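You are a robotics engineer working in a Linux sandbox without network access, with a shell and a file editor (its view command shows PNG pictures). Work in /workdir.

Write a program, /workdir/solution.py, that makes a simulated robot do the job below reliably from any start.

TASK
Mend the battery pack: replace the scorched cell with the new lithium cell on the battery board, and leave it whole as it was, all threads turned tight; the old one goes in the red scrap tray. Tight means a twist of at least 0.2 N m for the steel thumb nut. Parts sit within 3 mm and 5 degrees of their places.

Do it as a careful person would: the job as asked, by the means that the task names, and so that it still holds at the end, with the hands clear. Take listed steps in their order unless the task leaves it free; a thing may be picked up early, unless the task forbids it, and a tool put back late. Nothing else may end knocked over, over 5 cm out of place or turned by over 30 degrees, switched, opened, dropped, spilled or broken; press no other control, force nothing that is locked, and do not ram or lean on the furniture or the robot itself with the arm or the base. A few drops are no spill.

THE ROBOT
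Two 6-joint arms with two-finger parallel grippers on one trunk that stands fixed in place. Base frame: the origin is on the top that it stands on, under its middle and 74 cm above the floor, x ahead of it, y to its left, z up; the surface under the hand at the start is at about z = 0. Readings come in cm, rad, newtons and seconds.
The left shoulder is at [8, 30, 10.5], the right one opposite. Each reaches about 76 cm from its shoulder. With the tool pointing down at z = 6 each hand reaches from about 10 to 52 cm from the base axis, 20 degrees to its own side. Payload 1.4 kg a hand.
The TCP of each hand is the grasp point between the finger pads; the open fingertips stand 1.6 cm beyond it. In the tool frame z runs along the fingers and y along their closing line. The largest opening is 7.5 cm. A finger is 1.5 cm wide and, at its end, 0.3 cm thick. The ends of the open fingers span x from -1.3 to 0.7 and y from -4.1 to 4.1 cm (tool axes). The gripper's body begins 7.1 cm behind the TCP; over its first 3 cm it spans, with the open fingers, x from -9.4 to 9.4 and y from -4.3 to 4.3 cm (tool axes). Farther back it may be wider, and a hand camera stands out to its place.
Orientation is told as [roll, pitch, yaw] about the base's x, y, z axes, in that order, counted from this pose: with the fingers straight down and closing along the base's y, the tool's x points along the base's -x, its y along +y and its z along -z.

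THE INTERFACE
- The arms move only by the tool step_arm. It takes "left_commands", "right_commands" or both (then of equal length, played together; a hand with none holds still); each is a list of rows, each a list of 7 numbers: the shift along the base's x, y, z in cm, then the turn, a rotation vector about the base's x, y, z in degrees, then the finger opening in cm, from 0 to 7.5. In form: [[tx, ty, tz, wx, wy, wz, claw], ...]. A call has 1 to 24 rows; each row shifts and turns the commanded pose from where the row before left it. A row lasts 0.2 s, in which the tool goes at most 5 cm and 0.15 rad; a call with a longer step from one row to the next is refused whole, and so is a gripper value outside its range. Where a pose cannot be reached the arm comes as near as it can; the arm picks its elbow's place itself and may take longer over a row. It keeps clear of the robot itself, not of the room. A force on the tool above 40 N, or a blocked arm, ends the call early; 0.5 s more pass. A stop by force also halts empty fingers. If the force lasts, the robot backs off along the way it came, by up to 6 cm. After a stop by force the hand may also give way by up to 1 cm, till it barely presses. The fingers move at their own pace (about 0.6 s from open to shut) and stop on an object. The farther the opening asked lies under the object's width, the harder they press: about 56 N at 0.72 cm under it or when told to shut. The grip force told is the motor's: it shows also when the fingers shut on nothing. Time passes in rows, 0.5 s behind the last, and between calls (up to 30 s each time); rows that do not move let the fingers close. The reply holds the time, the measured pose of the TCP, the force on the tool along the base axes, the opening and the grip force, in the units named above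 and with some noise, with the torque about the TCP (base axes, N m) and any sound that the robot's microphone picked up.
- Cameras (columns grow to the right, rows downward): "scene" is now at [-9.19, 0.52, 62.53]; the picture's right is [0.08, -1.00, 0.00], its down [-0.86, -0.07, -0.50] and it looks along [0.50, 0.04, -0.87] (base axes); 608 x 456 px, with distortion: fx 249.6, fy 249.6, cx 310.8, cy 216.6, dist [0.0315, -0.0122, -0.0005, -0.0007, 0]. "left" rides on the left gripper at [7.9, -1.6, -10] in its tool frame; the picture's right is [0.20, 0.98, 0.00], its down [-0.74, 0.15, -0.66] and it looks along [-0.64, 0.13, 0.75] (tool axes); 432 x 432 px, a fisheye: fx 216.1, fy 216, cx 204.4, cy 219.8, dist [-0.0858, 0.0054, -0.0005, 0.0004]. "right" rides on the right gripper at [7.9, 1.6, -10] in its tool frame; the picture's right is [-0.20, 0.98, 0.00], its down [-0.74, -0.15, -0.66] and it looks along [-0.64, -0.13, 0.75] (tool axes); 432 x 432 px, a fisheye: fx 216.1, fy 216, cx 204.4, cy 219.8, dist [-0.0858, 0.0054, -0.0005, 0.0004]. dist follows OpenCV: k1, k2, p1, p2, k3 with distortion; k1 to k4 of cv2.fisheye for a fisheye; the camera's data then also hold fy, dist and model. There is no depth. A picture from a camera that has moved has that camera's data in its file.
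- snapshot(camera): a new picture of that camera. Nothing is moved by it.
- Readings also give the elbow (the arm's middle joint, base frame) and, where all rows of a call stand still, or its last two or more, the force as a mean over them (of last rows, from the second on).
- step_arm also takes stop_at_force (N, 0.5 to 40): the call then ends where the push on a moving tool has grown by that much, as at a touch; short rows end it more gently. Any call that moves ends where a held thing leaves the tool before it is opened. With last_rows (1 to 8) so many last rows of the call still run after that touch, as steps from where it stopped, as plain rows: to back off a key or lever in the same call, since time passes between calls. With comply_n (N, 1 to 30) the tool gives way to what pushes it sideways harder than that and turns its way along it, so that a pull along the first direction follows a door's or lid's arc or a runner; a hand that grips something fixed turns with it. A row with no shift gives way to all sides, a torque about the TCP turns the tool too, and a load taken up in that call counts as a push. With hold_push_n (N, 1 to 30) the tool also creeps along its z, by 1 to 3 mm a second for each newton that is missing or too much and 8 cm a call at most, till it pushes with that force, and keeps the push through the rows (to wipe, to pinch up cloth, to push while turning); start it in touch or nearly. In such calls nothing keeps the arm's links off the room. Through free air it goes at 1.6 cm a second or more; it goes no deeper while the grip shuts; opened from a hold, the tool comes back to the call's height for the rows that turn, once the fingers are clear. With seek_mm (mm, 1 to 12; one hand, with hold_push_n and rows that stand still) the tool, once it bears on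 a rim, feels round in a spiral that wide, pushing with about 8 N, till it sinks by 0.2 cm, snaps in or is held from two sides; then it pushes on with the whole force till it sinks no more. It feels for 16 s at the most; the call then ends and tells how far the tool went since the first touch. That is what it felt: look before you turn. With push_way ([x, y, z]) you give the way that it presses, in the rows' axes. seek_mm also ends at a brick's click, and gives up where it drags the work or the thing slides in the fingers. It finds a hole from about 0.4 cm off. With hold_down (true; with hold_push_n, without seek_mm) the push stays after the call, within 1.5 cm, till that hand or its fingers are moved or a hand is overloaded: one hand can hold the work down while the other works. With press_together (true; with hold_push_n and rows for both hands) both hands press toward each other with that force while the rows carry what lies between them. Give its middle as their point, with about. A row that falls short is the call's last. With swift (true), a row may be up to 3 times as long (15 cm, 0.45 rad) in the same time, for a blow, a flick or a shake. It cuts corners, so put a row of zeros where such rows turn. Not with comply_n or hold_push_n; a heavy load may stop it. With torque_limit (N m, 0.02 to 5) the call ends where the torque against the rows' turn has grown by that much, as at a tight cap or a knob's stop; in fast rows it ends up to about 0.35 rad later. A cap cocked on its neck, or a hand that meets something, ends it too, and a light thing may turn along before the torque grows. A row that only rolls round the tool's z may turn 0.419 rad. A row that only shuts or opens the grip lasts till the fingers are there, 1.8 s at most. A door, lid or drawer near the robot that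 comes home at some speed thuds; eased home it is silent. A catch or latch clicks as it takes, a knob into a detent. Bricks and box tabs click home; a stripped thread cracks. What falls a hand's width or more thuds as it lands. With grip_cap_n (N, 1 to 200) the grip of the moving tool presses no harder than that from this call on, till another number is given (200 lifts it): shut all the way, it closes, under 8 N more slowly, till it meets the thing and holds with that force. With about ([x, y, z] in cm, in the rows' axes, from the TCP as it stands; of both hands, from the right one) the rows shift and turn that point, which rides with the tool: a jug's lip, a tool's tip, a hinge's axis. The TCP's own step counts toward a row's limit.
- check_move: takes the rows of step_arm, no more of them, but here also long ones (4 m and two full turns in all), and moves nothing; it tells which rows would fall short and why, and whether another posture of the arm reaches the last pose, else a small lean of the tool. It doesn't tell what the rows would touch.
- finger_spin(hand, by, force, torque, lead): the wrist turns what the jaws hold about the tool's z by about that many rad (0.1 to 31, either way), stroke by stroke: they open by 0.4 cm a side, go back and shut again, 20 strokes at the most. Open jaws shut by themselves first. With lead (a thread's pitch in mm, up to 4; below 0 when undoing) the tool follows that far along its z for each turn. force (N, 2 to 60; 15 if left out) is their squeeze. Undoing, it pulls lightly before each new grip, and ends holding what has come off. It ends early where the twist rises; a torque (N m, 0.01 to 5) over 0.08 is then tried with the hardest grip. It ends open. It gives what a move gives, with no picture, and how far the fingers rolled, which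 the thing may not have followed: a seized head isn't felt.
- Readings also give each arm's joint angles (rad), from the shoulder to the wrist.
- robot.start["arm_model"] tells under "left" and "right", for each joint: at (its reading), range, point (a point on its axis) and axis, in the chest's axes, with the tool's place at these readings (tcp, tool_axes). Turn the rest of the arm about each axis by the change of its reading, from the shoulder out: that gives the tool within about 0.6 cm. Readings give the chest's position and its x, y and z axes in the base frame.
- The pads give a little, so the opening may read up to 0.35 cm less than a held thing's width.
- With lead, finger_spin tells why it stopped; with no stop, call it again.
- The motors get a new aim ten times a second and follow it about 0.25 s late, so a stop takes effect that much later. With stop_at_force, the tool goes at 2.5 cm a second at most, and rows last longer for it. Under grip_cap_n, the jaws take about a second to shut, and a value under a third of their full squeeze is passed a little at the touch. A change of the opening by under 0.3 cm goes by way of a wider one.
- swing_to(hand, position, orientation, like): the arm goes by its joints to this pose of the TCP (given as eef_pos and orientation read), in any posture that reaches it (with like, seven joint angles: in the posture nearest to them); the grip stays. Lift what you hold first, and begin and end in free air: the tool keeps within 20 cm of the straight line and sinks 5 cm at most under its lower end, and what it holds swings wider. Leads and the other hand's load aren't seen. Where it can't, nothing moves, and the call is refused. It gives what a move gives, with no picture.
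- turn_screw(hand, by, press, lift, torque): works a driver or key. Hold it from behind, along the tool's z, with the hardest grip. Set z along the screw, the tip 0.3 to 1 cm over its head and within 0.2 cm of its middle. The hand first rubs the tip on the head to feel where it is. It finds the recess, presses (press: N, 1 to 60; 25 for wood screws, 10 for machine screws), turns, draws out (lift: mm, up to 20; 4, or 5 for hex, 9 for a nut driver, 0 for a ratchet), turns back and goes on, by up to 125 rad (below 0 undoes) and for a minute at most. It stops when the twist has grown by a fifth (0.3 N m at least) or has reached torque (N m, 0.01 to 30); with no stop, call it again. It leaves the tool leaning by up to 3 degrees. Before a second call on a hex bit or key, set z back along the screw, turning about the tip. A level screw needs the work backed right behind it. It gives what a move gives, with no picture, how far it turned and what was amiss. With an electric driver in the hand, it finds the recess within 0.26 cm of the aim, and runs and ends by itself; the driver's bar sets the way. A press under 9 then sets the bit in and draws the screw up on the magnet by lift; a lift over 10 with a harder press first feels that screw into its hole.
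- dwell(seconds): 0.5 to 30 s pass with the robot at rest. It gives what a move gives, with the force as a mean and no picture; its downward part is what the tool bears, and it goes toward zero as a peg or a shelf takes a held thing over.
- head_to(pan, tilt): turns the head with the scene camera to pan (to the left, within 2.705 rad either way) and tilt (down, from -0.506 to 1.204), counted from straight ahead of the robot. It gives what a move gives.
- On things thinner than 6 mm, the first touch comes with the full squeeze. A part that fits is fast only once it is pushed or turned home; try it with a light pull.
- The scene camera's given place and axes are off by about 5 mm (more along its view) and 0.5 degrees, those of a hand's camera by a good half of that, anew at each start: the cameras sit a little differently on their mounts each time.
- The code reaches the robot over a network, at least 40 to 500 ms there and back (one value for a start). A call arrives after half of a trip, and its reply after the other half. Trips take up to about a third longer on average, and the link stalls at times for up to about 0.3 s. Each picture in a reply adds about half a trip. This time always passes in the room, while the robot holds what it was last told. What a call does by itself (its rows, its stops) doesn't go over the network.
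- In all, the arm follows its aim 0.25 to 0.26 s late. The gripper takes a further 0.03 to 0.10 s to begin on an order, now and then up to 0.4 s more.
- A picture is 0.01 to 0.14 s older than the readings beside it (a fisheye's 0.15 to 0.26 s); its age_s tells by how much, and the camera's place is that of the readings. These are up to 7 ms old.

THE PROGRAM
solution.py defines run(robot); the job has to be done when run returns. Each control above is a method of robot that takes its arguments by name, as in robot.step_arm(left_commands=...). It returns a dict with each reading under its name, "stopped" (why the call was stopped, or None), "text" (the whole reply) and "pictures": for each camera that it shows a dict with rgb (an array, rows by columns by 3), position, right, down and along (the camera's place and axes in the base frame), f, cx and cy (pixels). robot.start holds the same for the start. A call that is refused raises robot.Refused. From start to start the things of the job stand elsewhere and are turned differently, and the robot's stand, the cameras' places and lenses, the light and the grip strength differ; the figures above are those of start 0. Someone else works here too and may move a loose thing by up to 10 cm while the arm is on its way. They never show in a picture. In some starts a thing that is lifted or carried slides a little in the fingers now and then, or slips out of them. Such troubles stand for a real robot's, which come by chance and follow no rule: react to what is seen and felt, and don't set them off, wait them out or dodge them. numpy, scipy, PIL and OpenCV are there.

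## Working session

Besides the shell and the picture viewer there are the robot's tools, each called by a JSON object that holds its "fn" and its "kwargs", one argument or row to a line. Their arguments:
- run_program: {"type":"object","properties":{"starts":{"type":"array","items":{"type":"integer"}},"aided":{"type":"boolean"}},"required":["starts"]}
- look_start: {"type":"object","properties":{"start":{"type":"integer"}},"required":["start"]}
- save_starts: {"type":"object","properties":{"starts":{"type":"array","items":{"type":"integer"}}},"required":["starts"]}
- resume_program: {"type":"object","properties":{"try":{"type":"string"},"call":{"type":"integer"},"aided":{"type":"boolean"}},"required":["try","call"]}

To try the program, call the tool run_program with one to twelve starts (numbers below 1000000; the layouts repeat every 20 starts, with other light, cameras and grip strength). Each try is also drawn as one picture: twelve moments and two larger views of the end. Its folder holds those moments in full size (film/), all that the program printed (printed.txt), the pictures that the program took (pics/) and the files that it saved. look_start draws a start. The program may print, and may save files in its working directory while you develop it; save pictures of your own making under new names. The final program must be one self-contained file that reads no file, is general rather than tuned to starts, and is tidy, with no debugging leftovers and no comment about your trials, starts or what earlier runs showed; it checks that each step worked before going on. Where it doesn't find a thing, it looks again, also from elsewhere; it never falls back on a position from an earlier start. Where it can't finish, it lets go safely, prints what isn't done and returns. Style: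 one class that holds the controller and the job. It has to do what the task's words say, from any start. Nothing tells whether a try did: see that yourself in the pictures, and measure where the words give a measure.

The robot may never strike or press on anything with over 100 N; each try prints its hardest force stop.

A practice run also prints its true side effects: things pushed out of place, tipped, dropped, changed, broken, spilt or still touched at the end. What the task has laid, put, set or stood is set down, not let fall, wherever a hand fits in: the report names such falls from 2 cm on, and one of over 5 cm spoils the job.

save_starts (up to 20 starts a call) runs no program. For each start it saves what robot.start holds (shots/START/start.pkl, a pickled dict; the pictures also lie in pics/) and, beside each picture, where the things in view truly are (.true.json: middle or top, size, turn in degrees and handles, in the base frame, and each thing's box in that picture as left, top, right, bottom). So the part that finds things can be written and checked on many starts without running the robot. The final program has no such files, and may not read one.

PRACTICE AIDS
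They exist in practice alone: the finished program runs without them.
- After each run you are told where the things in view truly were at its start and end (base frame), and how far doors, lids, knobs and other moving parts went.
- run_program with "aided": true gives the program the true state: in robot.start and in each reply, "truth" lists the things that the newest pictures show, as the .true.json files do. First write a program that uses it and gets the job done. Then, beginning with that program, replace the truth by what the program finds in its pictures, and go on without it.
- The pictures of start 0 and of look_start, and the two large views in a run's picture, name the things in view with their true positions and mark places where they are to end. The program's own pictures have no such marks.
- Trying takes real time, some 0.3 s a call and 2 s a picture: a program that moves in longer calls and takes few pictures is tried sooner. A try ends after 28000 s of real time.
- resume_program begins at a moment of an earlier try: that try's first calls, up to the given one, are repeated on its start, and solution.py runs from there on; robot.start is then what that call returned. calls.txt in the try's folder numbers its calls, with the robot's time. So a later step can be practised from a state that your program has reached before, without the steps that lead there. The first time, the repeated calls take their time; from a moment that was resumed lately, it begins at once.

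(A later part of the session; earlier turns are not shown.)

```bash
cd /workdir; ls; ls dev; wc dev/sol.py; sed -n 1,420p dev/sol.py
```

```text
__pycache__
ctx.sh
dev
kin.py
m.sh
mont.py
pics
runs
shots
show.sh
solution.py
start0
sum.sh
v
zoom.py
__pycache__
ba.py
cam.py
dev.py
drift.py
e1.py
e2.py
e3.py
e4.py
e5.py
ed.py
fing.pkl
fing.py
holds.py
kerr.py
ld.py
mv.py
off.py
old
plog.py
poses.pkl
poses2.pkl
slips.py
sol.py
sol_024.py
stiff.py
stub_full.py
t1.py
t10.py
t11.py
t12.py
t13.py
t14.py
t15.py
t16.py
t17.py
t18.py
t19.py
t2.py
t20.py
t21.py
t22.py
t23.py
t24.py
t25.py
t26.py
t27.py
t28.py
t29.py
t3.py
t30.py
t31.py
t32.py
t33.py
t34.py
t4.py
t5.py
t6.py
t7.py
t8.py
t9.py
tb.py
vis.py
 1453  9359 74359 dev/sol.py
from types import SimpleNamespace as Record

import cv2
import numpy as np
from numpy.linalg import inv, norm
from scipy.spatial.transform import Rotation
from scipy.special import expit

# Lengths are in cm. The board frame has its origin on the desk under the middle of the pack,
# x away from the robot and y along the row of cells. A pose is a 4 x 4 matrix.
MAT_TOP = 1.0
MAT = ((-12, -36, 0), (18, 36, MAT_TOP))
PLATE = ((-4.2, -9.5, 1), (4.2, 9.5, 1.55))
BASE = ((-1.56, -8, 1.6), (1.56, 8, 2.15))
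SOCKETS = ((-1.5, -5.1, 2.2), (1.5, 5.1, 3.4))
PLUG = ((-3.35, -6.77, 1.55), (-1.85, -5.23, 2.4))
STAND = ((-2.63, -26.62, 1), (.63, -17.38, 2.6))
RESTS = (((6.5, -16, 1), (11.5, -15, 2)), ((6.5, -25, 1), (11.5, -24, 2)))
POST_Y, POST_TOP, STUD_TOP = 6.8, 8.7, 10.5
SLOT_Y, SLOT_FLOOR, SLOT_RIM = (3.6, 1.2, -1.2, -3.6), 2.2, 3.4
POSTS = [((-.5, y - .5, 2.4), (.5, y + .5, POST_TOP)) for y in (POST_Y, -POST_Y)]
STUDS = [((-.3, y - .3, POST_TOP), (.3, y + .3, STUD_TOP)) for y in (POST_Y, -POST_Y)]
BAR_TOP, THREAD_TURNS, THREAD_PITCH = 9.7, 6, .1
STRIPS = [((-.41, a, .5), (.41, b, .56)) for a, b in ((-5.65, -2.98), (-1.81, 1.81), (2.98, 5.65))]    # on the bar
NUB, BAND = .15, 1.85    # a cell's plus button, and where its red band begins
DISC, HUB = .9, .85      # the thickness of a nut's knurled disc, and the radius of the hub beneath it
TRAY_FLOOR = 1.4
CLEAR = 12.5    # what moves across the board stays above this height

# Outline of one finger in the tool frame, with y counted from its pad.
FINGER_TIP = 1.65
FINGER_OUTER = ((.58, .385, 1.29), (.66, .755, -1.18), (.71, 1.627, -3.41))
FINGER_INNER = ((-1.2, .1, 1.29), (-2.13, .1, .09), (-3.09, .1, -1.41), (-4.41, .1, -3.41))
TOOL_DOWN = np.diag([-1., 1., -1.])
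JOINTS = [0, 1, 3, 4, 5, 6]
TIP = np.array([-.2, 0, FINGER_TIP])
PLAY = np.array([.006, .016, .016, .012, .010, .010])    # joint lag from friction, rad
LEVER = np.array([33., 30., 33., 19., 17., 8.])          # tool travel for a joint's rad
STIFFNESS = np.array([80., 80., 80., 10., 10., 10.])     # N m for a joint's rad
SPIN_LEAN = np.radians(9.3)                              # at this lean the wrist stands over the fingertips
STROKE, NUT_CLAW = 3.4, 4.4
ALL_YAWS = np.arange(-np.pi, np.pi, np.pi / 12)
ACROSS = np.array([-np.pi / 2, np.pi / 2])               # yaws at which the fingers close across the row of cells
AROUND = [(0, 0), (0, 0), (0, 1), (0, -1), (1, 0), (-1, 0), (0, 2), (0, -2), (1, 1), (-1, -1), (1, -1), (-1, 1)]
TWIST = .38                                              # N m at the wrist for a tight nut, friction included
HOLD_DOWN = 9                                            # N that keep the pack from turning along with a nut

# Colour classes; a negative one stands for all other colours.
ANY, BLUE, ORANGE, YELLOW, DARK, RED, GREEN, WRAP, CHARRED, STEEL = range(10)

# Kinds of things: half sizes, the colour class inside their edges, roundness about z, the step of a search for them,
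# and the leans and the depth of the fingers on them. A cell's z points to its plus end.
NUT = Record(half=np.array([1.3, 1.3, .7]), colour=ANY, round=True, step=.35, leans=(SPIN_LEAN,), depth=1.15)
CELL = Record(half=np.array([.9, .9, 3.25]), colour=WRAP, round=True, step=.5, leans=(.4, .25, .1), depth=1.7)
BAR = Record(half=np.array([1.3, 8.2, .5]), colour=ANY, round=False, step=.5, leans=(.25, .1), depth=.75)
TRAY = Record(half=np.array([4.5, 6., 1.4]), colour=RED, round=False, step=1.)
TRAY_PARTS = (((-4.5, -6, -1.4), (4.5, 6, -1)), ((-4.5, -6, -1), (-4, 6, 1.4)), ((4, -6, -1), (4.5, 6, 1.4)),
              ((-4, -6, -1), (4, -5.5, 1.4)), ((-4, 5.5, -1), (4, 6, 1.4)))
SPARE_LEANS = (-.1, -.3, .45, .65, -.55)    # for things that lie close to others
ON_ITS_SIDE = np.array([[0., 0, 1, 0], [0, 1, 0, 0], [-1, 0, 0, 0], [0, 0, 0, 1]])


def pose(R=None, p=(0, 0, 0)):
    T = np.eye(4)
    if R is not None:
        T[:3, :3] = R[:3, :3]
    T[:3, 3] = p
    return T


def shift(x=0., y=0., z=0.):
    return pose(p=(x, y, z))


def turn(v):
    return cv2.Rodrigues(np.array(v, float))[0]


def rotvec(R):
    return Rotation.from_matrix(R[:3, :3]).as_rotvec()


def apply(T, points):
    return np.asarray(points, float) @ T[:3, :3].T + T[:3, 3]


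def spread_over(poses, points):
    return np.einsum('nij,kj->nki', poses[:, :3, :3], points) + poses[:, None, :3, 3]


def unit(v):
    return v / (norm(v, axis=-1, keepdims=True) + 1e-12)


def gap(A, B):
    """The shift and the turn that lead from pose B to pose A."""
    return np.r_[A[:3, 3] - B[:3, 3], rotvec(A[:3, :3] @ B[:3, :3].T)]


def moved(T, step):
    return pose(turn(step[3:]) @ T[:3, :3], T[:3, 3] + step[:3])


def nudge(x, pivot=(0, 0, 0)):
    """A small shift x[:3] and a turn x[3:6] about the pivot."""
    R = turn(x[3:6])
    return pose(R, np.add(x[:3], pivot) - R @ pivot)


def spin(yaw):
    return pose(turn([0, 0, yaw]))


def lattice(*axes):
    return np.stack(np.meshgrid(*axes, indexing='ij'), -1).reshape(-1, len(axes)).astype(float)


def tool_pose(p, yaw=0., lean=0.):
    """Fingers down at p, turned by yaw and leant about their closing line."""
    return pose(turn([0, 0, yaw]) @ turn([0, -lean, 0]) @ TOOL_DOWN, p)


def camera_pose(pic):
    u, _, vt = np.linalg.svd(np.array([pic['right'], pic['down'], pic['along']]).T)
    return pose(u @ vt, pic['position'])


def project(pic, points):
    x, y, z = np.moveaxis(points, -1, 0)
    k = pic['dist']
    if pic['model'] == 'fisheye':
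        r = np.hypot(x, y) + 1e-12
        angle = np.minimum(np.arctan2(r, z), 1.8)
        scale = angle * np.polyval([*k[3::-1], 1], angle ** 2) / r
        u, v = x * scale, y * scale
    else:
        a, b = x / np.maximum(z, 1e-3), y / np.maximum(z, 1e-3)
        r2 = np.minimum(a * a + b * b, 3)
        scale = 1 + r2 * (k[0] + r2 * (k[1] + r2 * k[4]))
        u = a * scale + 2 * k[2] * a * b + k[3] * (r2 + 2 * a * a)
        v = b * scale + 2 * k[3] * a * b + k[2] * (r2 + 2 * b * b)
    return np.stack([pic['f'] * u + pic['cx'], pic['fy'] * v + pic['cy']], -1)


def sample(image, pixels):
    flat = np.clip(pixels, -9, 9999).reshape(-1, 2).astype(np.float32)
    grid = np.pad(flat, ((0, 256 - len(flat) % 256), (0, 0))).reshape(-1, 256, 2)
    values = cv2.remap(image, grid, None, cv2.INTER_LINEAR).reshape(-1, *image.shape[2:])
    return values[:len(flat)].reshape(pixels.shape[:-1] + image.shape[2:])


# An outline is an array with one row for each point: place, tangent, outward way, colour class.
def line(a, b, outward, colour, step):
    a, b = np.asarray(a, float), np.asarray(b, float)
    n = max(1, int(norm(b - a) / step))
    points = a + (np.arange(n)[:, None] + .5) / n * (b - a)
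    return np.hstack([points, np.tile([*unit(b - a), *outward, colour], (n, 1))])


def arc(radius, z, colour, n, middle=0., span=2 * np.pi, y=0.):
    angle = middle + span * ((np.arange(n) + .5) / n - .5)
    c, s, zero = np.cos(angle), np.sin(angle), np.zeros(n)
    return np.stack([radius * c, y + radius * s, zero + z, -s, c, zero, c, s, zero, zero + colour], 1)


def box_outline(box, eye, colour, step):
    """The silhouette of a box from eye or, with no eye, the rim of its top."""
    low, high = np.array(box, float)
    rows = []
    for i, j, k in ((0, 1, 2), (1, 0, 2), (2, 0, 1)):
        for sj, sk in ((-1, -1), (-1, 1), (1, -1), (1, 1)):
            outward = np.zeros(3)
            outward[j], outward[k] = sj, sk
            a = np.where(outward > 0, high, low)
            b = a.copy()
            a[i], b[i] = low[i] + .15, high[i] - .15
            if eye is None:
                wanted, outward[2] = i != 2 and sk > 0, 0
            else:
                wanted = (sj * (eye[j] - a[j]) > 0) != (sk * (eye[k] - a[k]) > 0)
            if wanted and b[i] > a[i]:
                rows.append(line(a, b, outward, colour, step))
    return np.vstack(rows)


def cylinder_outline(radius, half, eye, colour):
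    """The silhouette of a cylinder about z from eye."""
    facing = np.arctan2(eye[1], eye[0])
    side = np.arccos(min(1, radius / (norm(eye[:2]) + 1e-9)))
    rows = []
    for z in (half, -half):
        if eye[2] / z > 1:
            rows.append(arc(radius, z, colour, 16, facing + np.pi, 2 * (np.pi - side) - .2))
        elif side > .2:
            rows.append(arc(radius, z, colour, 14, facing, 2 * side - .3))
            rows[-1][:, 8] = np.sign(z)
    for angle in (facing - side, facing + side) if side > .2 else ():
        way = np.array([np.cos(angle), np.sin(angle), 0])
        rows.append(line(radius * way - [0, 0, half - .1], radius * way + [0, 0, half - .1], way, colour, .25))
    return np.vstack(rows)


def outline_of(thing, eye):
    """The edges that a thing shows to eye, both in its own frame."""
    kind, colour, facing = thing.kind, thing.colour, np.arctan2(eye[1], eye[0])
    radius, _, half = kind.half
    if kind is CELL:
        rows = [carried(shift(z=-NUB / 2), cylinder_outline(radius, half - NUB / 2, eye + [0, 0, NUB / 2], colour))]
        if thing.seat is None and norm(eye[:2]) > 3:
            rows.append(arc(radius, BAND, ANY, 12, facing, 2.2))
            rows[-1][:, 6:9] = 0, 0, 1
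    elif kind is NUT:
        rows = [carried(shift(z=half - DISC / 2), cylinder_outline(radius, DISC / 2, eye, colour))]
        if eye[2] > 2:
            rows += [arc(.3, half, ANY, 12), arc(radius, half, ANY, 10, facing, 2.)]
        elif eye[2] < -2:
            rows += [arc(.3, -half, ANY, 12), arc(HUB, -half, ANY, 16), arc(radius, half - DISC, ANY, 10, facing, 2.)]
    else:
        rows = [box_outline((-kind.half, kind.half), eye, colour, .3)]
        if kind is TRAY:    # it narrows toward its foot
            rows[0][:, :2] *= 1 - .035 * (half - rows[0][:, 2:3])
        elif eye[2] > 2:
            rows += [box_outline(strip, None, ORANGE, .2) for strip in STRIPS]
            rows += [arc(.4, half, ANY, 12, y=y) for y in (POST_Y, -POST_Y) if thing.seat is None]
    return np.vstack(rows)


def marks_of(thing):
    """Groups of points on and around a thing, each with the colour class that it should show."""
    kind = thing.kind
    x, y, z = kind.half
    if kind is CELL:
        ring, body = arc(2.1, 0, ANY, 8)[:, :3], GREEN if thing.colour == WRAP else CHARRED
        return [(lattice([0], [0], [-2.9, -2.3, -1.7, -1]), body), (arc(.6, 2.6, ANY, 6)[:, :3], RED),
                (np.vstack([ring - [0, 0, 2], ring + [0, 0, 1]]), -body)]
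    if kind is NUT:
        return [(arc(.8, z, ANY, 8)[:, :3], STEEL)]
    around = box_outline((-kind.half - [1, 1, 0], kind.half + [1, 1, -z]), None, ANY, 2.5)[:, :3]
    if kind is BAR:
        return [(lattice([-.85, .85], np.linspace(-7.6, 7.6, 7), [z]), DARK), (around, -DARK),
                (lattice([0], [-4.9, -3.7, -1, 1, 3.7, 4.9], [z]), -DARK)]
    return [(box_outline((.9 * -kind.half, .9 * kind.half), None, ANY, 2.5)[:, :3], RED), (around, -WRAP)]


def carried(T, outline):
    return np.hstack([apply(T, outline[:, :3]), outline[:, 3:6] @ T[:3, :3].T, outline[:, 6:9] @ T[:3, :3].T,
                      outline[:, 9:]])


def hidden(points, eye, box):
    """Which points lie in the box, or behind it as seen from eye."""
    way, ends = eye - points + 1e-9, []
    for margin in (.12, -.04):
        a, b = (np.array(box[0]) - margin - points) / way, (np.array(box[1]) + margin - points) / way
        ends += [np.minimum(a, b).max(-1), np.maximum(a, b).min(-1)]
    near, far, inner_near, inner_far = ends
    return (near < 1) & ((near < far) & (near > 0) | (inner_near < inner_far) & (inner_far > 0))


def hull(width):
    """Points on the gripper in the tool frame."""
    fingers = [lattice(np.linspace(back, .7, 3 - int(back / 1.5)),
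                       [-width / 2 - thick, -width / 2, width / 2, width / 2 + thick], [z])
               for z, back, thick in ((FINGER_TIP, -1, .35), (0, -2.2, .6), (-1.5, -3.1, .9), (-3.2, -4.4, 1.7),
                                      (-4.2, -8.5, 2.2), (-5.4, -9.4, 2.7))]
    return np.vstack([*fingers, lattice(np.linspace(-9.4, 1, 8), np.linspace(-4.3, 4.3, 7), [-7.1]),
                      lattice([3.5, 6, 8, 10], [-3, -1, 1, 3], [-7.6])])


def corners(kind, step=99.):
    return lattice(*[np.linspace(-h, h, 2 + int(2 * h / step)) for h in kind.half])


def height(kind, T):
    """Half the height of a thing at pose T."""
    if kind.round:
        return np.hypot(*T[2, :2]) * kind.half[0] + abs(T[2, 2]) * kind.half[2]
    return abs(T[2, :3]) @ kind.half


def lies(kind, T):
    """Whether a round thing is on its side."""
    return kind.round and abs(T[2, 2]) < .7


def yaw_of(T):
    """The turn of a pose's y axis about the upright."""
    return np.arctan2(-T[0, 1], T[1, 1])


def lean_of(T):
    return np.arctan2(-T[2, 0], -T[2, 2])


def wrapped(angle):
    return (angle + np.pi) % (2 * np.pi) - np.pi


class PackMender:
    """Sees, moves and mends. A step that does not work out raises RuntimeError."""

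    def __init__(self, robot):
        self.robot = robot
        self.board = None
        self.hands = [self.make_hand(name, side) for name, side in (('left', 1), ('right', -1))]
        self.pack = self.pack_place = np.eye(4)
        self.things = []
        self.bar = self.add('contact bar', BAR, shift(z=BAR_TOP - BAR.half[2]))
        self.nuts = [self.add(f'{side} nut', NUT, shift(0, y, BAR_TOP + NUT.half[2]))
                     for side, y in (('right', -POST_Y), ('left', POST_Y))]
        self.cells = [self.add('cell', CELL, shift(0, y, SLOT_FLOOR + CELL.half[2])) for y in SLOT_Y]
        self.new, self.tray = self.add('new cell', CELL), self.add('scrap tray', TRAY)
        self.old = None
        self.take(robot.start)

    def add(self, name, kind, seat=None):
        """A thing has a pose T on the board (None while unknown) and, while it sits on the pack, a seat there."""
        thing = Record(name=name, kind=kind, colour=kind.colour, seat=seat, place=seat, T=seat, turns=0.)
        self.things.append(thing)
        return thing

    # ---------------------------------------------------------------- pictures

    def make_view(self, pic, T):
        """Colour maps of a picture, balanced on the mat. T leads from the board to the camera."""
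        rgb = pic['rgb'].astype(np.float32)
        log = np.log(cv2.GaussianBlur(rgb, (0, 0), .8) + 6)
        free = np.zeros(rgb.shape[:2], np.float32)
        free[3:-3, 3:-3] = 1
        if pic['model'] == 'fisheye':
            rows, columns = np.indices(free.shape)
            free *= np.hypot(columns - pic['cx'], rows - pic['cy']) < .97 * pic['f']
        grid = project(pic, apply(T, [(x, y, MAT_TOP) for x in range(-10, 17, 2) for y in range(-34, 35, 2)]))
        tones = sample(log, grid)[sample(free, grid) > .9]
        if len(tones) < 10:
            tones = log[free > 0]
        tones = tones[tones[:, 1] >= np.percentile(tones[:, 1], 30)]
        blueness = tones[:, 2] - tones[:, 0]
        mat = np.median(tones[blueness >= np.median(blueness)], 0)
        r, g, b = np.moveaxis(log - mat, 2, 0)
        blue = expit((.17 - np.hypot(b - r, 1.5 * (b - g))) / .03) * expit((g + .75) / .1)
        red = expit((r - g - .48) / .06) * expit((b - g + .16 + .3 * (r - g)) / .04)
        green = expit((g - r - .2) / .06) * expit((g - b - .13) / .03)
        maps = {BLUE: blue, RED: red, GREEN: green,
                WRAP: np.maximum(red, green), CHARRED: expit((-g - 1.25) / .12), DARK: expit((-g - .4) / .1),
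                ORANGE: expit((r - b - .85) / .08) * expit((r - g - .48) / .05),
                YELLOW: expit((g - b - .55) / .08) * expit((.45 - r + g) / .05),
                STEEL: expit((.15 - np.hypot(r - g - .2, b - g + .11)) / .025) * expit((g + .48) / .07)}
        maps.update({-colour: 1 - member for colour, member in maps.items()})
        balanced = cv2.GaussianBlur(rgb, (0, 0), .6) * (100 / np.exp(mat))
        return Record(pic=pic, T=T, rgb=balanced, maps=maps, free=free, lens=free)

    def find_edges(self, view, outline, reach, free):
        """For each point of an outline (camera frame) the nearest fitting edge, within reach pixels."""
        points = outline[:, :3]
        at = project(view.pic, points)
        along = unit(project(view.pic, points + .02 * outline[:, 3:6]) - at)
        outward = project(view.pic, points + .02 * outline[:, 6:9]) - at
        across = along[:, ::-1] * [1, -1]
        across *= np.sign((outward * across).sum(1))[:, None]
        steps = np.arange(-reach - 2, reach + 2.1, .5)
        scan = at[:, None] + steps[:, None] * across[:, None]
        colour = sum(sample(view.rgb, scan + d * along[:, None]) for d in (-1, 0, 1)) / 3
        slope = norm(colour[:, 5:-3] - colour[:, 3:-5], axis=2)
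        fitting = np.ones_like(slope)
        for kind in set(outline[:, 9].astype(int)) - {ANY}:
            member = sample(view.maps[kind], scan[outline[:, 9] == kind])
            fitting[outline[:, 9] == kind] = member[:, :-8] - member[:, 8:]
        peak = np.zeros(slope.shape, bool)
        peak[:, 1:-1] = (slope[:, 1:-1] >= slope[:, :-2]) & (slope[:, 1:-1] > slope[:, 2:])
        score = fitting * np.sqrt(slope) / (1 + (steps[4:-4] / reach) ** 2 / 2)
        score *= peak & (fitting > .3) & (slope > 3)
        i, j = np.arange(len(points)), np.clip(score.argmax(1), 1, score.shape[1] - 2)
        a, b, c = slope[i, j - 1], slope[i, j], slope[i, j + 1]
        offset = steps[4:-4][j] + np.clip(.25 * (a - c) / (a - 2 * b + c - 1e-6), -.25, .25)
        seen = sample(free, at) > .9
        return at + offset[:, None] * across, across, seen & (score.max(1) > 0), seen

    def align(self, view, place, outlines, spread, reaches, free=None):
        """Fits unknowns x, each within about its spread, so that outlines lie on the picture's edges.

        place(x) gives a pose (body to camera) for each body, outlines one function of the eye for each."""
        spread = np.array(spread, float)
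        loose, x = np.flatnonzero(spread), np.zeros(len(spread))

        def miss(x):
            points = np.vstack([apply(T, part[:, :3]) for T, part in zip(place(x), parts)])
            return ((project(view.pic, points[found]) - hit[found]) * across[found]).sum(1)

        for reach in reaches:
            parts = [outline(inv(T)[:3, 3]) for T, outline in zip(place(x), outlines)]
            rows = np.vstack([carried(T, part) for T, part in zip(place(x), parts)])
            hit, across, found, seen = self.find_edges(view, rows, reach, view.free if free is None else free)
            for scale in (reach / 2, reach / 3, reach / 5, reach / 5):
                e = miss(x)
                J = np.stack([(miss(x + 1e-4 * np.eye(len(x))[k]) - e) / 1e-4 for k in loose], 1)
                weight = 1 / (1 + (e / scale) ** 2) / (2 * scale) ** 2
                H = J.T @ (J * weight[:, None]) + np.diag(spread[loose] ** -2)
                x[loose] -= np.linalg.solve(H, J.T @ (weight * e) + x[loose] / spread[loose] ** 2)
        e, doubt, good = miss(x), np.zeros(len(x)), found.copy()
        doubt[loose], good[found] = np.sqrt(np.diag(inv(H))), abs(e) < .8
        cuts = np.cumsum([len(part) for part in parts])[:-1]
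        return Record(T=place(x)[0], poses=place(x), x=x, doubt=doubt, good=good.sum(),
                      share=good.sum() / max(1, seen.sum()),
                      each=[(g.sum(), s.sum()) for g, s in zip(np.split(good, cuts), np.split(seen, cuts))])

    def solids(self, *but):
        """The pose and the box of everything known on the mat."""
        solids = [(np.eye(4), box) for box in (STAND, *RESTS)]
        solids += [(self.pack, box) for box in (PLATE, SOCKETS, PLUG, *POSTS, *STUDS)]
        for thing in self.things:
            if thing.T is not None and all(thing is not other for other in but):
                boxes = TRAY_PARTS if thing.kind is TRAY else [(-thing.kind.half, thing.kind.half)]
                solids += [(thing.T, box) for box in boxes]
        return solids

    def in_sight(self, points, eye, *but):
        """Which points no known thing hides from eye."""
        keep = np.ones(points.shape[:-1], bool)
        for frame, box in self.solids(*but):
```

```bash
cd /workdir; sed -n 420,900p dev/sol.py
```

```text
        for frame, box in self.solids(*but):
            keep &= ~hidden(apply(inv(frame), points), apply(inv(frame), eye), box)
        return keep

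    def unhidden(self, T, rows, eye, *but):
        return rows[self.in_sight(apply(T, rows[:, :3]), apply(T, eye), *but)]

    def thing_outline(self, thing, T, eye):
        return self.unhidden(T, outline_of(thing, eye), eye, thing)

    def board_outline(self, eye):
        rows = [box_outline(MAT, None, BLUE, 1.)] + [box_outline(box, eye, -BLUE, .5) for box in (STAND, *RESTS)]
        return self.unhidden(np.eye(4), np.vstack(rows), eye)

    def pack_outline(self, eye):
        base = box_outline(BASE, eye, ORANGE, .35)
        base = base[(abs(base[:, 1]) > 5.3) | (base[:, 2] < BASE[0][2] + .01)]
        rows = np.vstack([box_outline(PLATE, None, -BLUE, .4), base, box_outline(PLUG, eye, YELLOW, .3)])
        seated = [carried(thing.seat, self.thing_outline(thing, thing.T, apply(inv(thing.seat), eye)))
                  for thing in self.things if thing.seat is not None]
        return np.vstack([self.unhidden(self.pack, rows, eye), *seated])

    def locate(self, view, guess, spread, reaches, pivot):
        """Fits the camera's pose over the board and the pack's place on it."""
        def place(x):
            T = guess @ nudge(x, pivot)
            return T, T @ self.pack @ nudge(x[6:])
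        return self.align(view, place, (self.board_outline, self.pack_outline),
                          [*spread, .25, .25, 0, 0, 0, .025], reaches)

    def finger_outline(self, width):
        rows = []
        for side in (-1, 1):
            for corners, outward, step in ((FINGER_OUTER, side, .2), (FINGER_INNER, -side, .25)):
                corners = (np.array(corners) + [0, width / 2, 0]) * [1, side, 1]
                rows += [line(a, b, (0, outward, 0), ANY, step) for a, b in zip(corners, corners[1:])]
            a, b = np.array([(.58, width / 2 + y, FINGER_TIP) for y in (.14, .22)]) * [1, side, 1]
            rows.append(line(a, b, (0, 0, 1), ANY, .02))
        return np.vstack(rows)

    def mask_gripper(self, view, hand):
        """Takes the hand's own fingers and body out of the picture's free area."""
        mask = np.zeros(view.free.shape, np.uint8)
        finger = np.array([(.6, 0, FINGER_TIP), (.6, .33, FINGER_TIP), (-1, 0, FINGER_TIP), (-1, .33, FINGER_TIP),
                           *FINGER_OUTER, *FINGER_INNER, (.8, 0, -6.5), (.8, 2.7, -5), (.8, 2.7, -7), (-6, 0, -7)])
        parts = [(part + [0, hand.width / 2, 0]) * [1, side, 1]
                 for part in (finger[[0, 1, 2, 3, 4, 5, 7, 8, 9]], finger[[5, 6, 8, 9, 10, 11, 12, 13, 14]])
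                 for side in (-1, 1)]
        parts += [np.array([(x, y + dy, z) for x in (-5, 1) for dy in (0, 2.5) for z in (-5.3, -14)])
                  for y in (-5, -2.5, 0, 2.5)]
        for part in parts:
            pixels = project(view.pic, apply(hand.mount, part))
            cv2.fillConvexPoly(mask, cv2.convexHull(np.round(pixels).astype(np.int32)), 1)
        view.free = view.lens * (1 - cv2.dilate(mask, np.ones((7, 7), np.uint8)))

    def blue_score(self, view, poses, rim):
        """How well the mat's blue ends at a rim, for each of these poses of it before the camera."""
        points = np.vstack([rim[:, :3] - .9 * rim[:, 6:9], rim[:, :3] + .9 * rim[:, 6:9]])
        blue = cv2.GaussianBlur(view.maps[BLUE], (0, 0), 1.5)
        pixels = project(view.pic, spread_over(poses, points))
        inner, outer = np.split(sample(blue, pixels), 2, axis=1)
        seen = np.minimum(*np.split(sample(view.free, pixels), 2, axis=1))
        return ((inner - outer) * seen * np.sign(rim[:, 9])).sum(1)

    def board_score(self, view, poses):
        plate = carried(self.pack, box_outline(PLATE, None, -BLUE, .8))
        rim = np.vstack([box_outline(MAT, None, BLUE, 1.5), plate, box_outline(STAND, None, -BLUE, .8)])
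        return self.blue_score(view, poses, rim)

    def find_board(self, pic):
        """The board's pose in the base frame from a picture of the scene camera, or None."""
        eye = inv(camera_pose(pic))
        view = self.make_view(pic, eye @ shift(30, 0))
        best = np.array([32., 0., 0.])
        for span, step in (((16, 24, .3), (1.5, 1.5, .1)), ((1.5, 1.5, .08), (.5, .5, .02))):
            grid = np.stack(np.meshgrid(*[np.arange(-a, a + 1e-6, b) for a, b in zip(span, step)]), -1)
            grid = best + grid.reshape(-1, 3)
            poses = np.array([eye @ pose(turn([0, 0, yaw]), (x, y, 0)) for x, y, yaw in grid])
            pick = self.board_score(view, poses).argmax()
            best = grid[pick]
        view = self.make_view(pic, poses[pick])
        fit = self.locate(view, view.T, [2, 2, 1, .015, .015, .1], (5, 3, 2, 1.5), (0, 0, 0))
        if fit.good < 90 or fit.share < .35:
            return None
        found = inv(eye) @ fit.T
        return pose(turn([0, 0, rotvec(found)[2]]), [*found[:2, 3], 0])

    def look(self, hand, touching=False):
        """Takes a picture with the hand's camera and learns from it where the hand truly is."""
        pic = self.robot.snapshot(camera=hand.name)['pictures'][hand.name]
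        view = self.make_view(pic, hand.mount @ inv(self.where(hand)))
        self.mask_gripper(view, hand)
        self.carry(hand)
        tcp = self.where(hand)[:3, 3]
        fit = None
        if hand.sights:
            fit = self.locate(view, view.T, [.5] * 3 + [.03] * 3, (7, 4, 2, 1.5), tcp)
        if fit is None or fit.share < .6:
            steps = np.radians(np.arange(-8, 8.1, 1.6))
            poses = np.array([view.T @ nudge([0, 0, 0, *angles], tcp) for angles in lattice(steps, steps, steps)])
            best = poses[self.board_score(view, poses).argmax()]
            wide = self.locate(view, best, [1.] * 3 + [.05] * 3, (12, 8, 5, 3, 2, 1.5), tcp)
            if fit is None or wide.good > fit.good:
                fit = wide
        view.located = fit.good >= 50 and fit.share >= .5 and fit.doubt[:3].max() < .35
        view.shows_pack = view.located and fit.each[1][0] > max(50, .45 * fit.each[1][1])
        if view.located:
            view.T = fit.T
            if view.shows_pack:
                self.pack = inv(fit.T) @ fit.poses[1]
            if not touching:
                self.learn(hand, inv(fit.T) @ hand.mount)
            self.carry(hand)
        view.tool = inv(view.T) @ hand.mount
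        return view

    def carry(self, hand):
        """Moves the poses of things along with the hand and the pack."""
        if hand.load is not None:
            hand.load.T = self.where(hand) @ hand.grip
        for thing in self.things:
            if thing.seat is not None:
                thing.T = self.pack @ thing.seat

    def calibrate(self, hand):
        """Finds how the camera sits on the hand from the open fingers in its picture."""
        view = self.look(hand)
        fit = self.align(view, lambda x: [hand.mount @ nudge(x, inv(hand.mount)[:3, 3])],
                         [lambda eye: self.finger_outline(hand.width)], [.4] * 3 + [.005] * 3,
                         (12, 7, 4, 2, 1.5), view.lens)
        if not view.located or fit.share < .7:
            return False
        hand.mount, hand.sights = fit.T, []
        self.learn(hand, inv(view.T) @ hand.mount)
        return True

    # ---------------------------------------------------------------- the arms

    def make_hand(self, name, side):
        start = self.robot.start
        model = start['arm_model'][name]
        chest = pose(np.array(start['chest axes']).T, start['chest position'])
        hand = Record(name=name, side=side, zero=np.array(model['at'])[JOINTS], limits=np.array(model['range'])[JOINTS],
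                      points=apply(chest, model['point'])[JOINTS],
                      axes=unit(np.array(model['axis'])[JOINTS] @ chest[:3, :3].T),
                      tool=chest @ pose(turn(rotvec(np.array(model['tool_axes']).T)), model['tcp']),
                      errors=np.zeros(9), sights=[], sag=np.zeros(6), play=PLAY.copy(), load=None, grip=None,
                      claw=7.5, away=False)
        hand.q = hand.aim = hand.zero.copy()
        hand.command = self.read_pose(start, name)
        hand.mount = inv(camera_pose(start['pictures'][name])) @ hand.command
        return hand

    def read_pose(self, reply, name):
        R = Rotation.from_euler('xyz', reply[name + '_orientation']).as_matrix()
        return pose(R @ TOOL_DOWN, reply[name + '_eef_pos'])

    def chain(self, hand, q):
        """The tool's pose in the base frame at these joint angles, and its Jacobian."""
        T, axes, points = np.eye(4), [], []
        for axis, point, angle in zip(hand.axes, hand.points, q - hand.zero):
            axes.append(T[:3, :3] @ axis)
            points.append(apply(T, point))
            R = turn(axis * angle)
            T = T @ pose(R, point - R @ point)
        T = T @ hand.tool
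        return T, np.hstack([np.cross(axes, T[:3, 3] - points), axes]).T

    def model(self, hand, q, exact=True):
        """The tool's true pose in the board frame at these joint readings, and its Jacobian."""
        T, J = self.chain(hand, q + hand.errors[:6])
        to_board = inv(self.board)
        T = shift(*hand.errors[6:]) @ to_board @ T
        if exact and hand.sights:
            age = np.arange(len(hand.sights))[::-1]
            far = (((hand.sight_q - q) * [1, 1, 1, 1, 1, .4]) ** 2).sum(1)
            weight = 1 / (far + .004 * (1 + np.minimum(age, 8))) ** 2
            T = moved(T, weight @ hand.rests / (weight.sum() + 1 / .2 ** 2))
        return T, np.kron(np.eye(2), to_board[:3, :3]) @ J

    def where(self, hand):
        return self.model(hand, hand.q)[0]

    def learn(self, hand, true):
        """Fits the joints' offsets and the arm's place to all sights; the rest belongs to the last one."""
        hand.sights.append((hand.q.copy(), true))
        weight = 1 / np.array([.15] * 3 + [.008] * 3)
        prior = 1 / np.array([.035] * 6 + [1., 1., .3])
        for _ in range(2):
            A, b = [np.diag(prior)], [-prior * hand.errors]
            for q, seen in hand.sights:
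                T, J = self.model(hand, q, exact=False)
                A.append(np.hstack([J, np.eye(6)[:, :3]]) * weight[:, None])
                b.append(gap(seen, T) * weight)
            hand.errors = hand.errors + np.linalg.lstsq(np.vstack(A), np.concatenate(b), rcond=None)[0]
        hand.sight_q = np.array([q for q, _ in hand.sights])
        hand.rests = np.array([gap(seen, self.model(hand, q, exact=False)[0]) for q, seen in hand.sights])
        self.carry(hand)

    def offset(self, hand, p):
        """The level way from the arm's upright axis to p."""
        return (p - apply(inv(self.board), hand.points[0]))[..., :2]

    def bearing(self, hand, p):
        return np.arctan2(*self.offset(hand, p)[::-1])

    def reaches(self, hand, goal):
        q = self.solve(hand, goal)
        off = gap(goal, self.model(hand, q)[0])
        return norm(off[:3]) < .1 and norm(off[3:]) < .02 and abs(hand.limits.T - q).min() > .06

    def passes(self, hand, goal):
        """Whether the arm gets down to the goal, and a little nearer to its base, without meeting the robot."""
        inward = shift(*-unit(self.offset(hand, goal[:3, 3])), -.3)
        path = [self.solve(hand, T) for T in (self.raised(hand, goal), goal, inward @ goal)]
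        poses = [hand.command] + [self.chain(hand, q)[0] for q in [(hand.q + path[0]) / 2, *path]]
        steps = [gap(b, a) for a, b in zip(poses, poses[1:])]
        rows = [[*step[:3].tolist(), *np.degrees(step[3:]).tolist(), hand.claw] for step in steps]
        return "robot's body" not in self.robot.check_move(**{hand.name + '_commands': rows})['text']

    def solve(self, hand, goal, q=None, wrist=False):
        """Joint readings that bring the tool to the goal's place, and as near to its turn as they can."""
        low, high = hand.limits[:, 0] + .03, hand.limits[:, 1] - .03
        if q is None:
            bearing, q = self.bearing(hand, goal[:3, 3]), hand.zero.copy()
            q[0] = (bearing + yaw_of(self.board)) * np.sign(hand.axes[0, 2])
            q[5] = wrapped(yaw_of(goal) - bearing) * np.sign(hand.axes[5, 2])
        q = np.clip(q, low, high)
        weight = np.array([1., 1., not wrist, 2., 2., 2.])
        for _ in range(40):
            T, J = self.model(hand, q)
            A, e = J * weight[:, None], gap(goal, T) * weight
            loose = np.array([True, not wrist, not wrist, True, True, True])
            for _ in range(3):
                step = np.zeros(6)
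                step[loose] = np.linalg.solve(A[:, loose].T @ A[:, loose] + .02 * np.eye(loose.sum()),
                                              A[:, loose].T @ e)
                stuck = ((q >= high) & (step > 0)) | ((q <= low) & (step < 0))
                if not stuck.any():
                    break
                loose &= ~stuck
            q = np.clip(q + step * min(1, .4 / (abs(step).max() + 1e-9)), low, high)
            if abs(step).max() < 1e-4:
                break
        return q

    def take(self, reply):
        """Keeps the readings of a reply."""
        for hand in self.hands:
            if hand.name + '_eef_pos' in reply:
                hand.q = self.joints_for(hand, self.read_pose(reply, hand.name),
                                         np.array(reply[hand.name + '_joint angles'])[JOINTS])
                hand.width = reply[hand.name + '_gripper_width']
                hand.squeeze = reply[hand.name + '_grip_force']
                hand.force = np.array(reply[hand.name + '_contact_force'])
                hand.moment = np.array(reply[hand.name + '_moment'])
        return reply

    def joints_for(self, hand, T, q):
        """The joint readings near q at which the tool's pose reads T."""
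        for _ in range(3):
            now, J = self.chain(hand, q)
            q = q + np.linalg.lstsq(J, gap(T, now), rcond=1e-4)[0]
        return q

    def play(self, hand, aims, claw=None, **options):
        """Sends the motors through these joint aims, one row each. Returns whether nothing stopped them."""
        if claw is not None:
            hand.claw = claw
        low, high = hand.limits[:, 0] + .005, hand.limits[:, 1] - .005
        poses = [hand.command] + [self.chain(hand, np.clip(q, low, high))[0] for q in aims]
        rows = []
        for a, b in zip(poses, poses[1:]):
            step = gap(b, a)
            n = int(max(norm(step[:3]) / 4.5, norm(step[3:]) / .148)) + 1
            rows += [[*(step[:3] / n).tolist(), *np.degrees(step[3:] / n).tolist(), hand.claw]] * n
        hand.command, hand.aim, done = poses[-1], aims[-1], True
        for first in range(0, len(rows), 24):
            reply = self.take(self.robot.step_arm(**{hand.name + '_commands': rows[first:first + 24]}, **options))
            if reply['stopped'] or 'out of reach' in reply['text']:
                self.take(self.robot.dwell(seconds=.6))
                hand.aim, hand.sag, done = hand.q.copy(), np.zeros(6), False
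                hand.aim[5] -= self.chain(hand, hand.q)[1][3:, 5] @ hand.moment / STIFFNESS[5]
                hand.command = self.chain(hand, hand.aim)[0]
                break
        thing = hand.load
        if thing is not None and hand.width < 2 * thing.kind.half[0] - .5:
            hand.load, thing.T = None, None
            raise RuntimeError(f'the {thing.name} slipped out of the fingers')
        return done

    def rest(self, hand, claw=None, rows=1, **options):
        """Lets the joints stay where they are, free of strain, while the fingers move."""
        self.play(hand, [hand.q + hand.sag] * rows, claw, **options)

    def preload(self, hand, q, push):
        """How far the aims must lie off the joints for the tool to bear down with push newtons."""
        lead = -push * self.chain(hand, q)[1][2] / 100 / STIFFNESS
        return lead + np.sign(lead) * hand.play * [0, 1, 1, 0, 0, 0]

    def follow(self, hand, path, claw=None, still=2, push=None, **options):
        """Follows a path of joint angles, each aim ahead by the lag that friction will cause.

        In free air (no push) it learns that lag; else it bears down with push newtons."""
        aims, before, way = [], hand.q, np.zeros(6)
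        for q in path:
            now = np.sign(q - before) * (abs(q - before) * LEVER > .04)
            way, before = np.where(now == 0, way, now), np.where(now == 0, before, q)
            aims.append(q + hand.sag + way * hand.play + self.preload(hand, q, push or 0))
        done = self.play(hand, aims + aims[-1:] * still, claw, **options)
        if done and still and push is None and norm(hand.force) < 7:
            miss = np.clip(path[-1] - hand.q, -.016, .016)
            hand.sag = np.clip(hand.sag + .45 * miss, -.08, .08)
            hand.play = np.clip(hand.play + .12 * way * miss, .5 * PLAY, 1.8 * PLAY)
        return done

    def path(self, hand, goal, pace, start):
        """Joint angles along the straight line to the goal, pace cm apart."""
        end = self.solve(hand, goal)
        a, b = self.model(hand, start)[0], self.model(hand, end)[0]
        if norm(gap(goal, b)[:3]) > 1. or norm(gap(goal, b)[3:]) > .6:
            raise RuntimeError(f'a pose is out of reach for the {hand.name} arm')
        step = gap(b, a)
        n = int(max(norm(step[:3]) / pace, norm(step[3:]) / .12, abs(end - start).max() / .15)) + 1
        path = []
        for s in np.arange(1, n) / n:
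            q = start + s * (end - start)
            path.append(self.solve(hand, pose(self.model(hand, q)[0], a[:3, 3] + s * step[:3]), q))
        return path + [end]

    def move(self, hand, *goals, pace=3., claw=None, still=2, push=None):
        """Moves along straight lines through the goals."""
        path = []
        for goal in goals:
            path += self.path(hand, goal, pace, path[-1] if path else hand.q)
        if not self.follow(hand, path, claw, still, push):
            raise RuntimeError(f'the {hand.name} arm was stopped on its way')

    def press(self, hand, force):
        """Bears down or, below zero, pulls upward. Tells how far the hand rose."""
        before = self.where(hand)
        self.follow(hand, [hand.q], still=3, push=force)
        return self.where(hand)[2, 3] - before[2, 3]

    def trim(self, hand, point, goal, within=.045, tries=8, yaw=None):
        """Brings a point of the tool to the goal with shoulder and wrist alone; returns what is left."""
        lead = np.zeros(6)
        for n in range(tries + 1):
            T, J = self.model(hand, hand.q)
            arm = T[:3, :3] @ point
            J = np.vstack([J[:3] + np.cross(J[3:].T, arm).T, J[5]])
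            off = np.r_[goal - T[:3, 3] - arm, 0 if yaw is None else wrapped(yaw - yaw_of(T))]
            used = np.array([True, True, abs(off[2]) > 3 * within, yaw is not None])
            want, joints = np.zeros(6), np.array([3, 4, 1, 5])[used]
            want[joints] = np.linalg.solve(J[used][:, joints], off[used])
            want *= abs(want) * LEVER > within
            if n == tries or not want.any() or norm(hand.force) > 8:
                return off
            way, before = np.sign(want), hand.q
            lead = want + way * np.maximum(.8 * hand.play, way * lead)
            self.play(hand, [before + hand.sag + lead] * 2)
            lead -= hand.q - before

    # ---------------------------------------------------------------- finding things

    def columns(self, points, *but):
        """For each solid, taken as a column on the mat, how far the points lie beside it, and its top."""
        for frame, box in self.solids(*but):
            heights = apply(frame, lattice(*zip(*box)))[:, 2]
            local = apply(inv(frame), points * [1, 1, 0] + [0, 0, heights.mean()])
            level = abs(frame[2, :3]) < .7
            yield norm(np.maximum(0, np.maximum(box[0] - local, local - box[1])) * level, axis=-1), heights.max()

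    def room(self, points, *but):
        """For each point the distance to the nearest thing."""
        return np.min([np.hypot(beside, np.maximum(0, points[..., 2] - top))
                       for beside, top in self.columns(points, *but)], 0)

    def floor(self, places, thing):
        """The height on which a thing would rest at each place; nan where another thing is in its way."""
        away = [thing, *[hand.load for hand in self.hands], *[self.old] * (thing is self.tray)]
        on_mat = ((places > MAT[0]) & (places < MAT[1]))[:, :2].all(1)
        floor = np.max([MAT_TOP * on_mat] + [top * (beside < .3) for beside, top in self.columns(places, *away)], 0)
        if thing.kind is CELL and self.old is not None and self.old.seat is None and self.new.seat is None:
            floor[norm((places - (self.pack @ self.old.place)[:3, 3])[:, :2], axis=1) < .6] = SLOT_FLOOR
        for other in self.nuts:
            if other.T is not None and all(other is not one for one in away):
                floor[norm((places - other.T[:3, 3])[:, :2], axis=1) < 1.8] = np.nan
        return floor

    def rests(self, thing):
        """The ways in which a thing can rest on a level floor."""
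        if thing.kind is CELL:
            return [np.eye(4)] + [spin(yaw) @ ON_ITS_SIDE for yaw in ALL_YAWS]
        yaws = [0] if thing.kind.round else np.arange(0, np.pi, .13 if thing.kind is BAR else .26)
        return [spin(yaw) for yaw in yaws]

    def likeness(self, view, thing, poses, eye=None):
        """How much the picture looks like the thing at each pose, from 0 to 1; what is hidden from eye is left out."""
        score = np.ones(len(poses))
        for marks, colour in marks_of(thing):
            hopeful = score > .15
            points = spread_over(poses[hopeful], marks)
            pixels = project(view.pic, apply(view.T, points))
            seen = sample(view.free, pixels) * (eye is None or self.in_sight(points, eye, thing))
            score[hopeful] *= (sample(view.maps[colour], pixels) * seen).sum(1) / seen.sum(1).clip(.7 * len(marks))
        if thing.kind is NUT:
            score[score > .15] *= self.disc_likeness(view, poses[score > .15])
        return score * (score > .15)

    def disc_likeness(self, view, poses):
        """How clearly an even disc with a dark hole stands out all round, at each pose of a nut."""
        hole, face, outside = (sample(view.rgb, project(view.pic, spread_over(view.T @ poses, ring[:, :3])))
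                               for ring in (arc(.1, .7, ANY, 3), arc(.85, .7, ANY, 12), arc(1.75, .7, ANY, 12)))
        tone = face.mean(1, keepdims=True)
        uneven = 6 + norm(face - tone, axis=2).mean(1, keepdims=True)
        rim, pit = np.sort(norm(outside - face, axis=2))[:, 1:7], (tone - hole).sum(2).clip(0)
        return (rim / (rim + uneven)).mean(1) * (.5 + .7 * (pit / (pit + uneven)).mean(1))

    def fit_thing(self, view, thing, T, spread, reaches):
        """Fits a thing's pose, starting from T; the spread counts along the board's axes."""
        fit = self.align(view, lambda x: [view.T @ nudge(x, T[:3, 3]) @ T],
                         [lambda eye: self.thing_outline(thing, T, eye)], spread, reaches)
        fit.T = inv(view.T) @ fit.T
        return fit

    def find(self, view, thing, within=None, least=1.15):
        """Looks for a loose thing on and around the mat, or within some cm of its last place, and keeps its pose."""
        kind, rests = thing.kind, self.rests(thing)
        places = lattice(*[np.arange(low - 8, high + 8, kind.step) for low, high in np.array(MAT).T[:2]], [0])
        if within:
            places = places[norm(places[:, :2] - thing.T[:2, 3], axis=1) < within]
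            rests = [rest for rest in rests if lies(kind, rest) == lies(kind, thing.T)]
        places[:, 2] = self.floor(places, thing)
        places = places[places[:, 2] <= (MAT_TOP if kind is TRAY else STUD_TOP)]
        poses = np.tile(np.eye(4), (len(rests), len(places), 1, 1))
        for some, rest in zip(poses, rests):
            some[:], some[:, :3, 3] = rest, places + [0, 0, height(kind, rest)]
        scores = np.array([self.likeness(view, thing, some) for some in poses]).ravel()
        poses, best, merit = poses.reshape(-1, 4, 4)[np.argsort(-scores)[:1000]], None, least
        scores = self.likeness(view, thing, poses, inv(view.T)[:3, 3])
        for _ in range(4):
            if not (scores > .3).any():
                break
            T, score = poses[scores.argmax()], scores.max()
            scores[norm(poses[:, :3, 3] - T[:3, 3], axis=1) < 2] = 0
            size = view.pic['f'] / norm(apply(view.T, T[:3, 3]))
            fit = self.fit_thing(view, thing, T, [.5, .5, 0, 0, 0, .15], (np.ceil(.6 * size), np.ceil(.3 * size), 1.5))
            if fit.good >= 15 and 2 * fit.share > least and score + fit.share > merit:
                best, merit = fit.T, score + fit.share
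        if best is not None:
            turned = thing.T is not None and not kind.round and best[:3, 1] @ thing.T[:3, 1] < 0
            thing.T = best @ spin(np.pi * turned)
        return best is not None

    def scene_view(self):
        pic = self.robot.snapshot(camera='scene')['pictures']['scene']
        view = self.make_view(pic, inv(camera_pose(pic)) @ self.board)
        view.T = self.locate(view, view.T, [1, 1, 1, .015, .015, .02], (5, 3, 2, 1.5), (0, 0, 0)).T
        return view

    def find_pack(self):
        """Looks whether the pack has been moved, and where to."""
        self.make_way(None)
        view, steps = self.scene_view(), np.arange(-12, 12.1, .75)
        packs = np.array([shift(x, y) @ self.pack @ spin(yaw) for x, y, yaw in lattice(steps, steps, steps[::2] / 15)])
        best = packs[self.blue_score(view, view.T @ packs, box_outline(PLATE, None, -BLUE, .8)).argmax()]
        fits = [self.align(view, lambda x: [view.T @ T @ nudge(x)], [self.pack_outline], [.5, .5, 0, 0, 0, .05],
                           (3, 2, 1.5)) for T in (self.pack, best)]
        if fits[1].good > 1.3 * fits[0].good or fits[0].share > .5:
            self.pack = inv(view.T) @ max(fits, key=lambda fit: fit.good).T
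        for hand in self.hands:
            self.carry(hand)

    def glance_at(self, p, *but):
        """A view of the point p from a free hand that has it in sight, or None."""
        for hand in self.by_distance(p):
            poses = [self.raised(hand, tool_pose(p + [0, 0, 7], yaw, .2)) for yaw in ALL_YAWS]
            poses = [T for T in poses if self.in_sight(p[None], (T @ inv(hand.mount))[:3, 3], *but)[0]]
            tool = self.choose(hand, poses, 7.5) if poses and hand.load is None else None
            if tool is not None:
```

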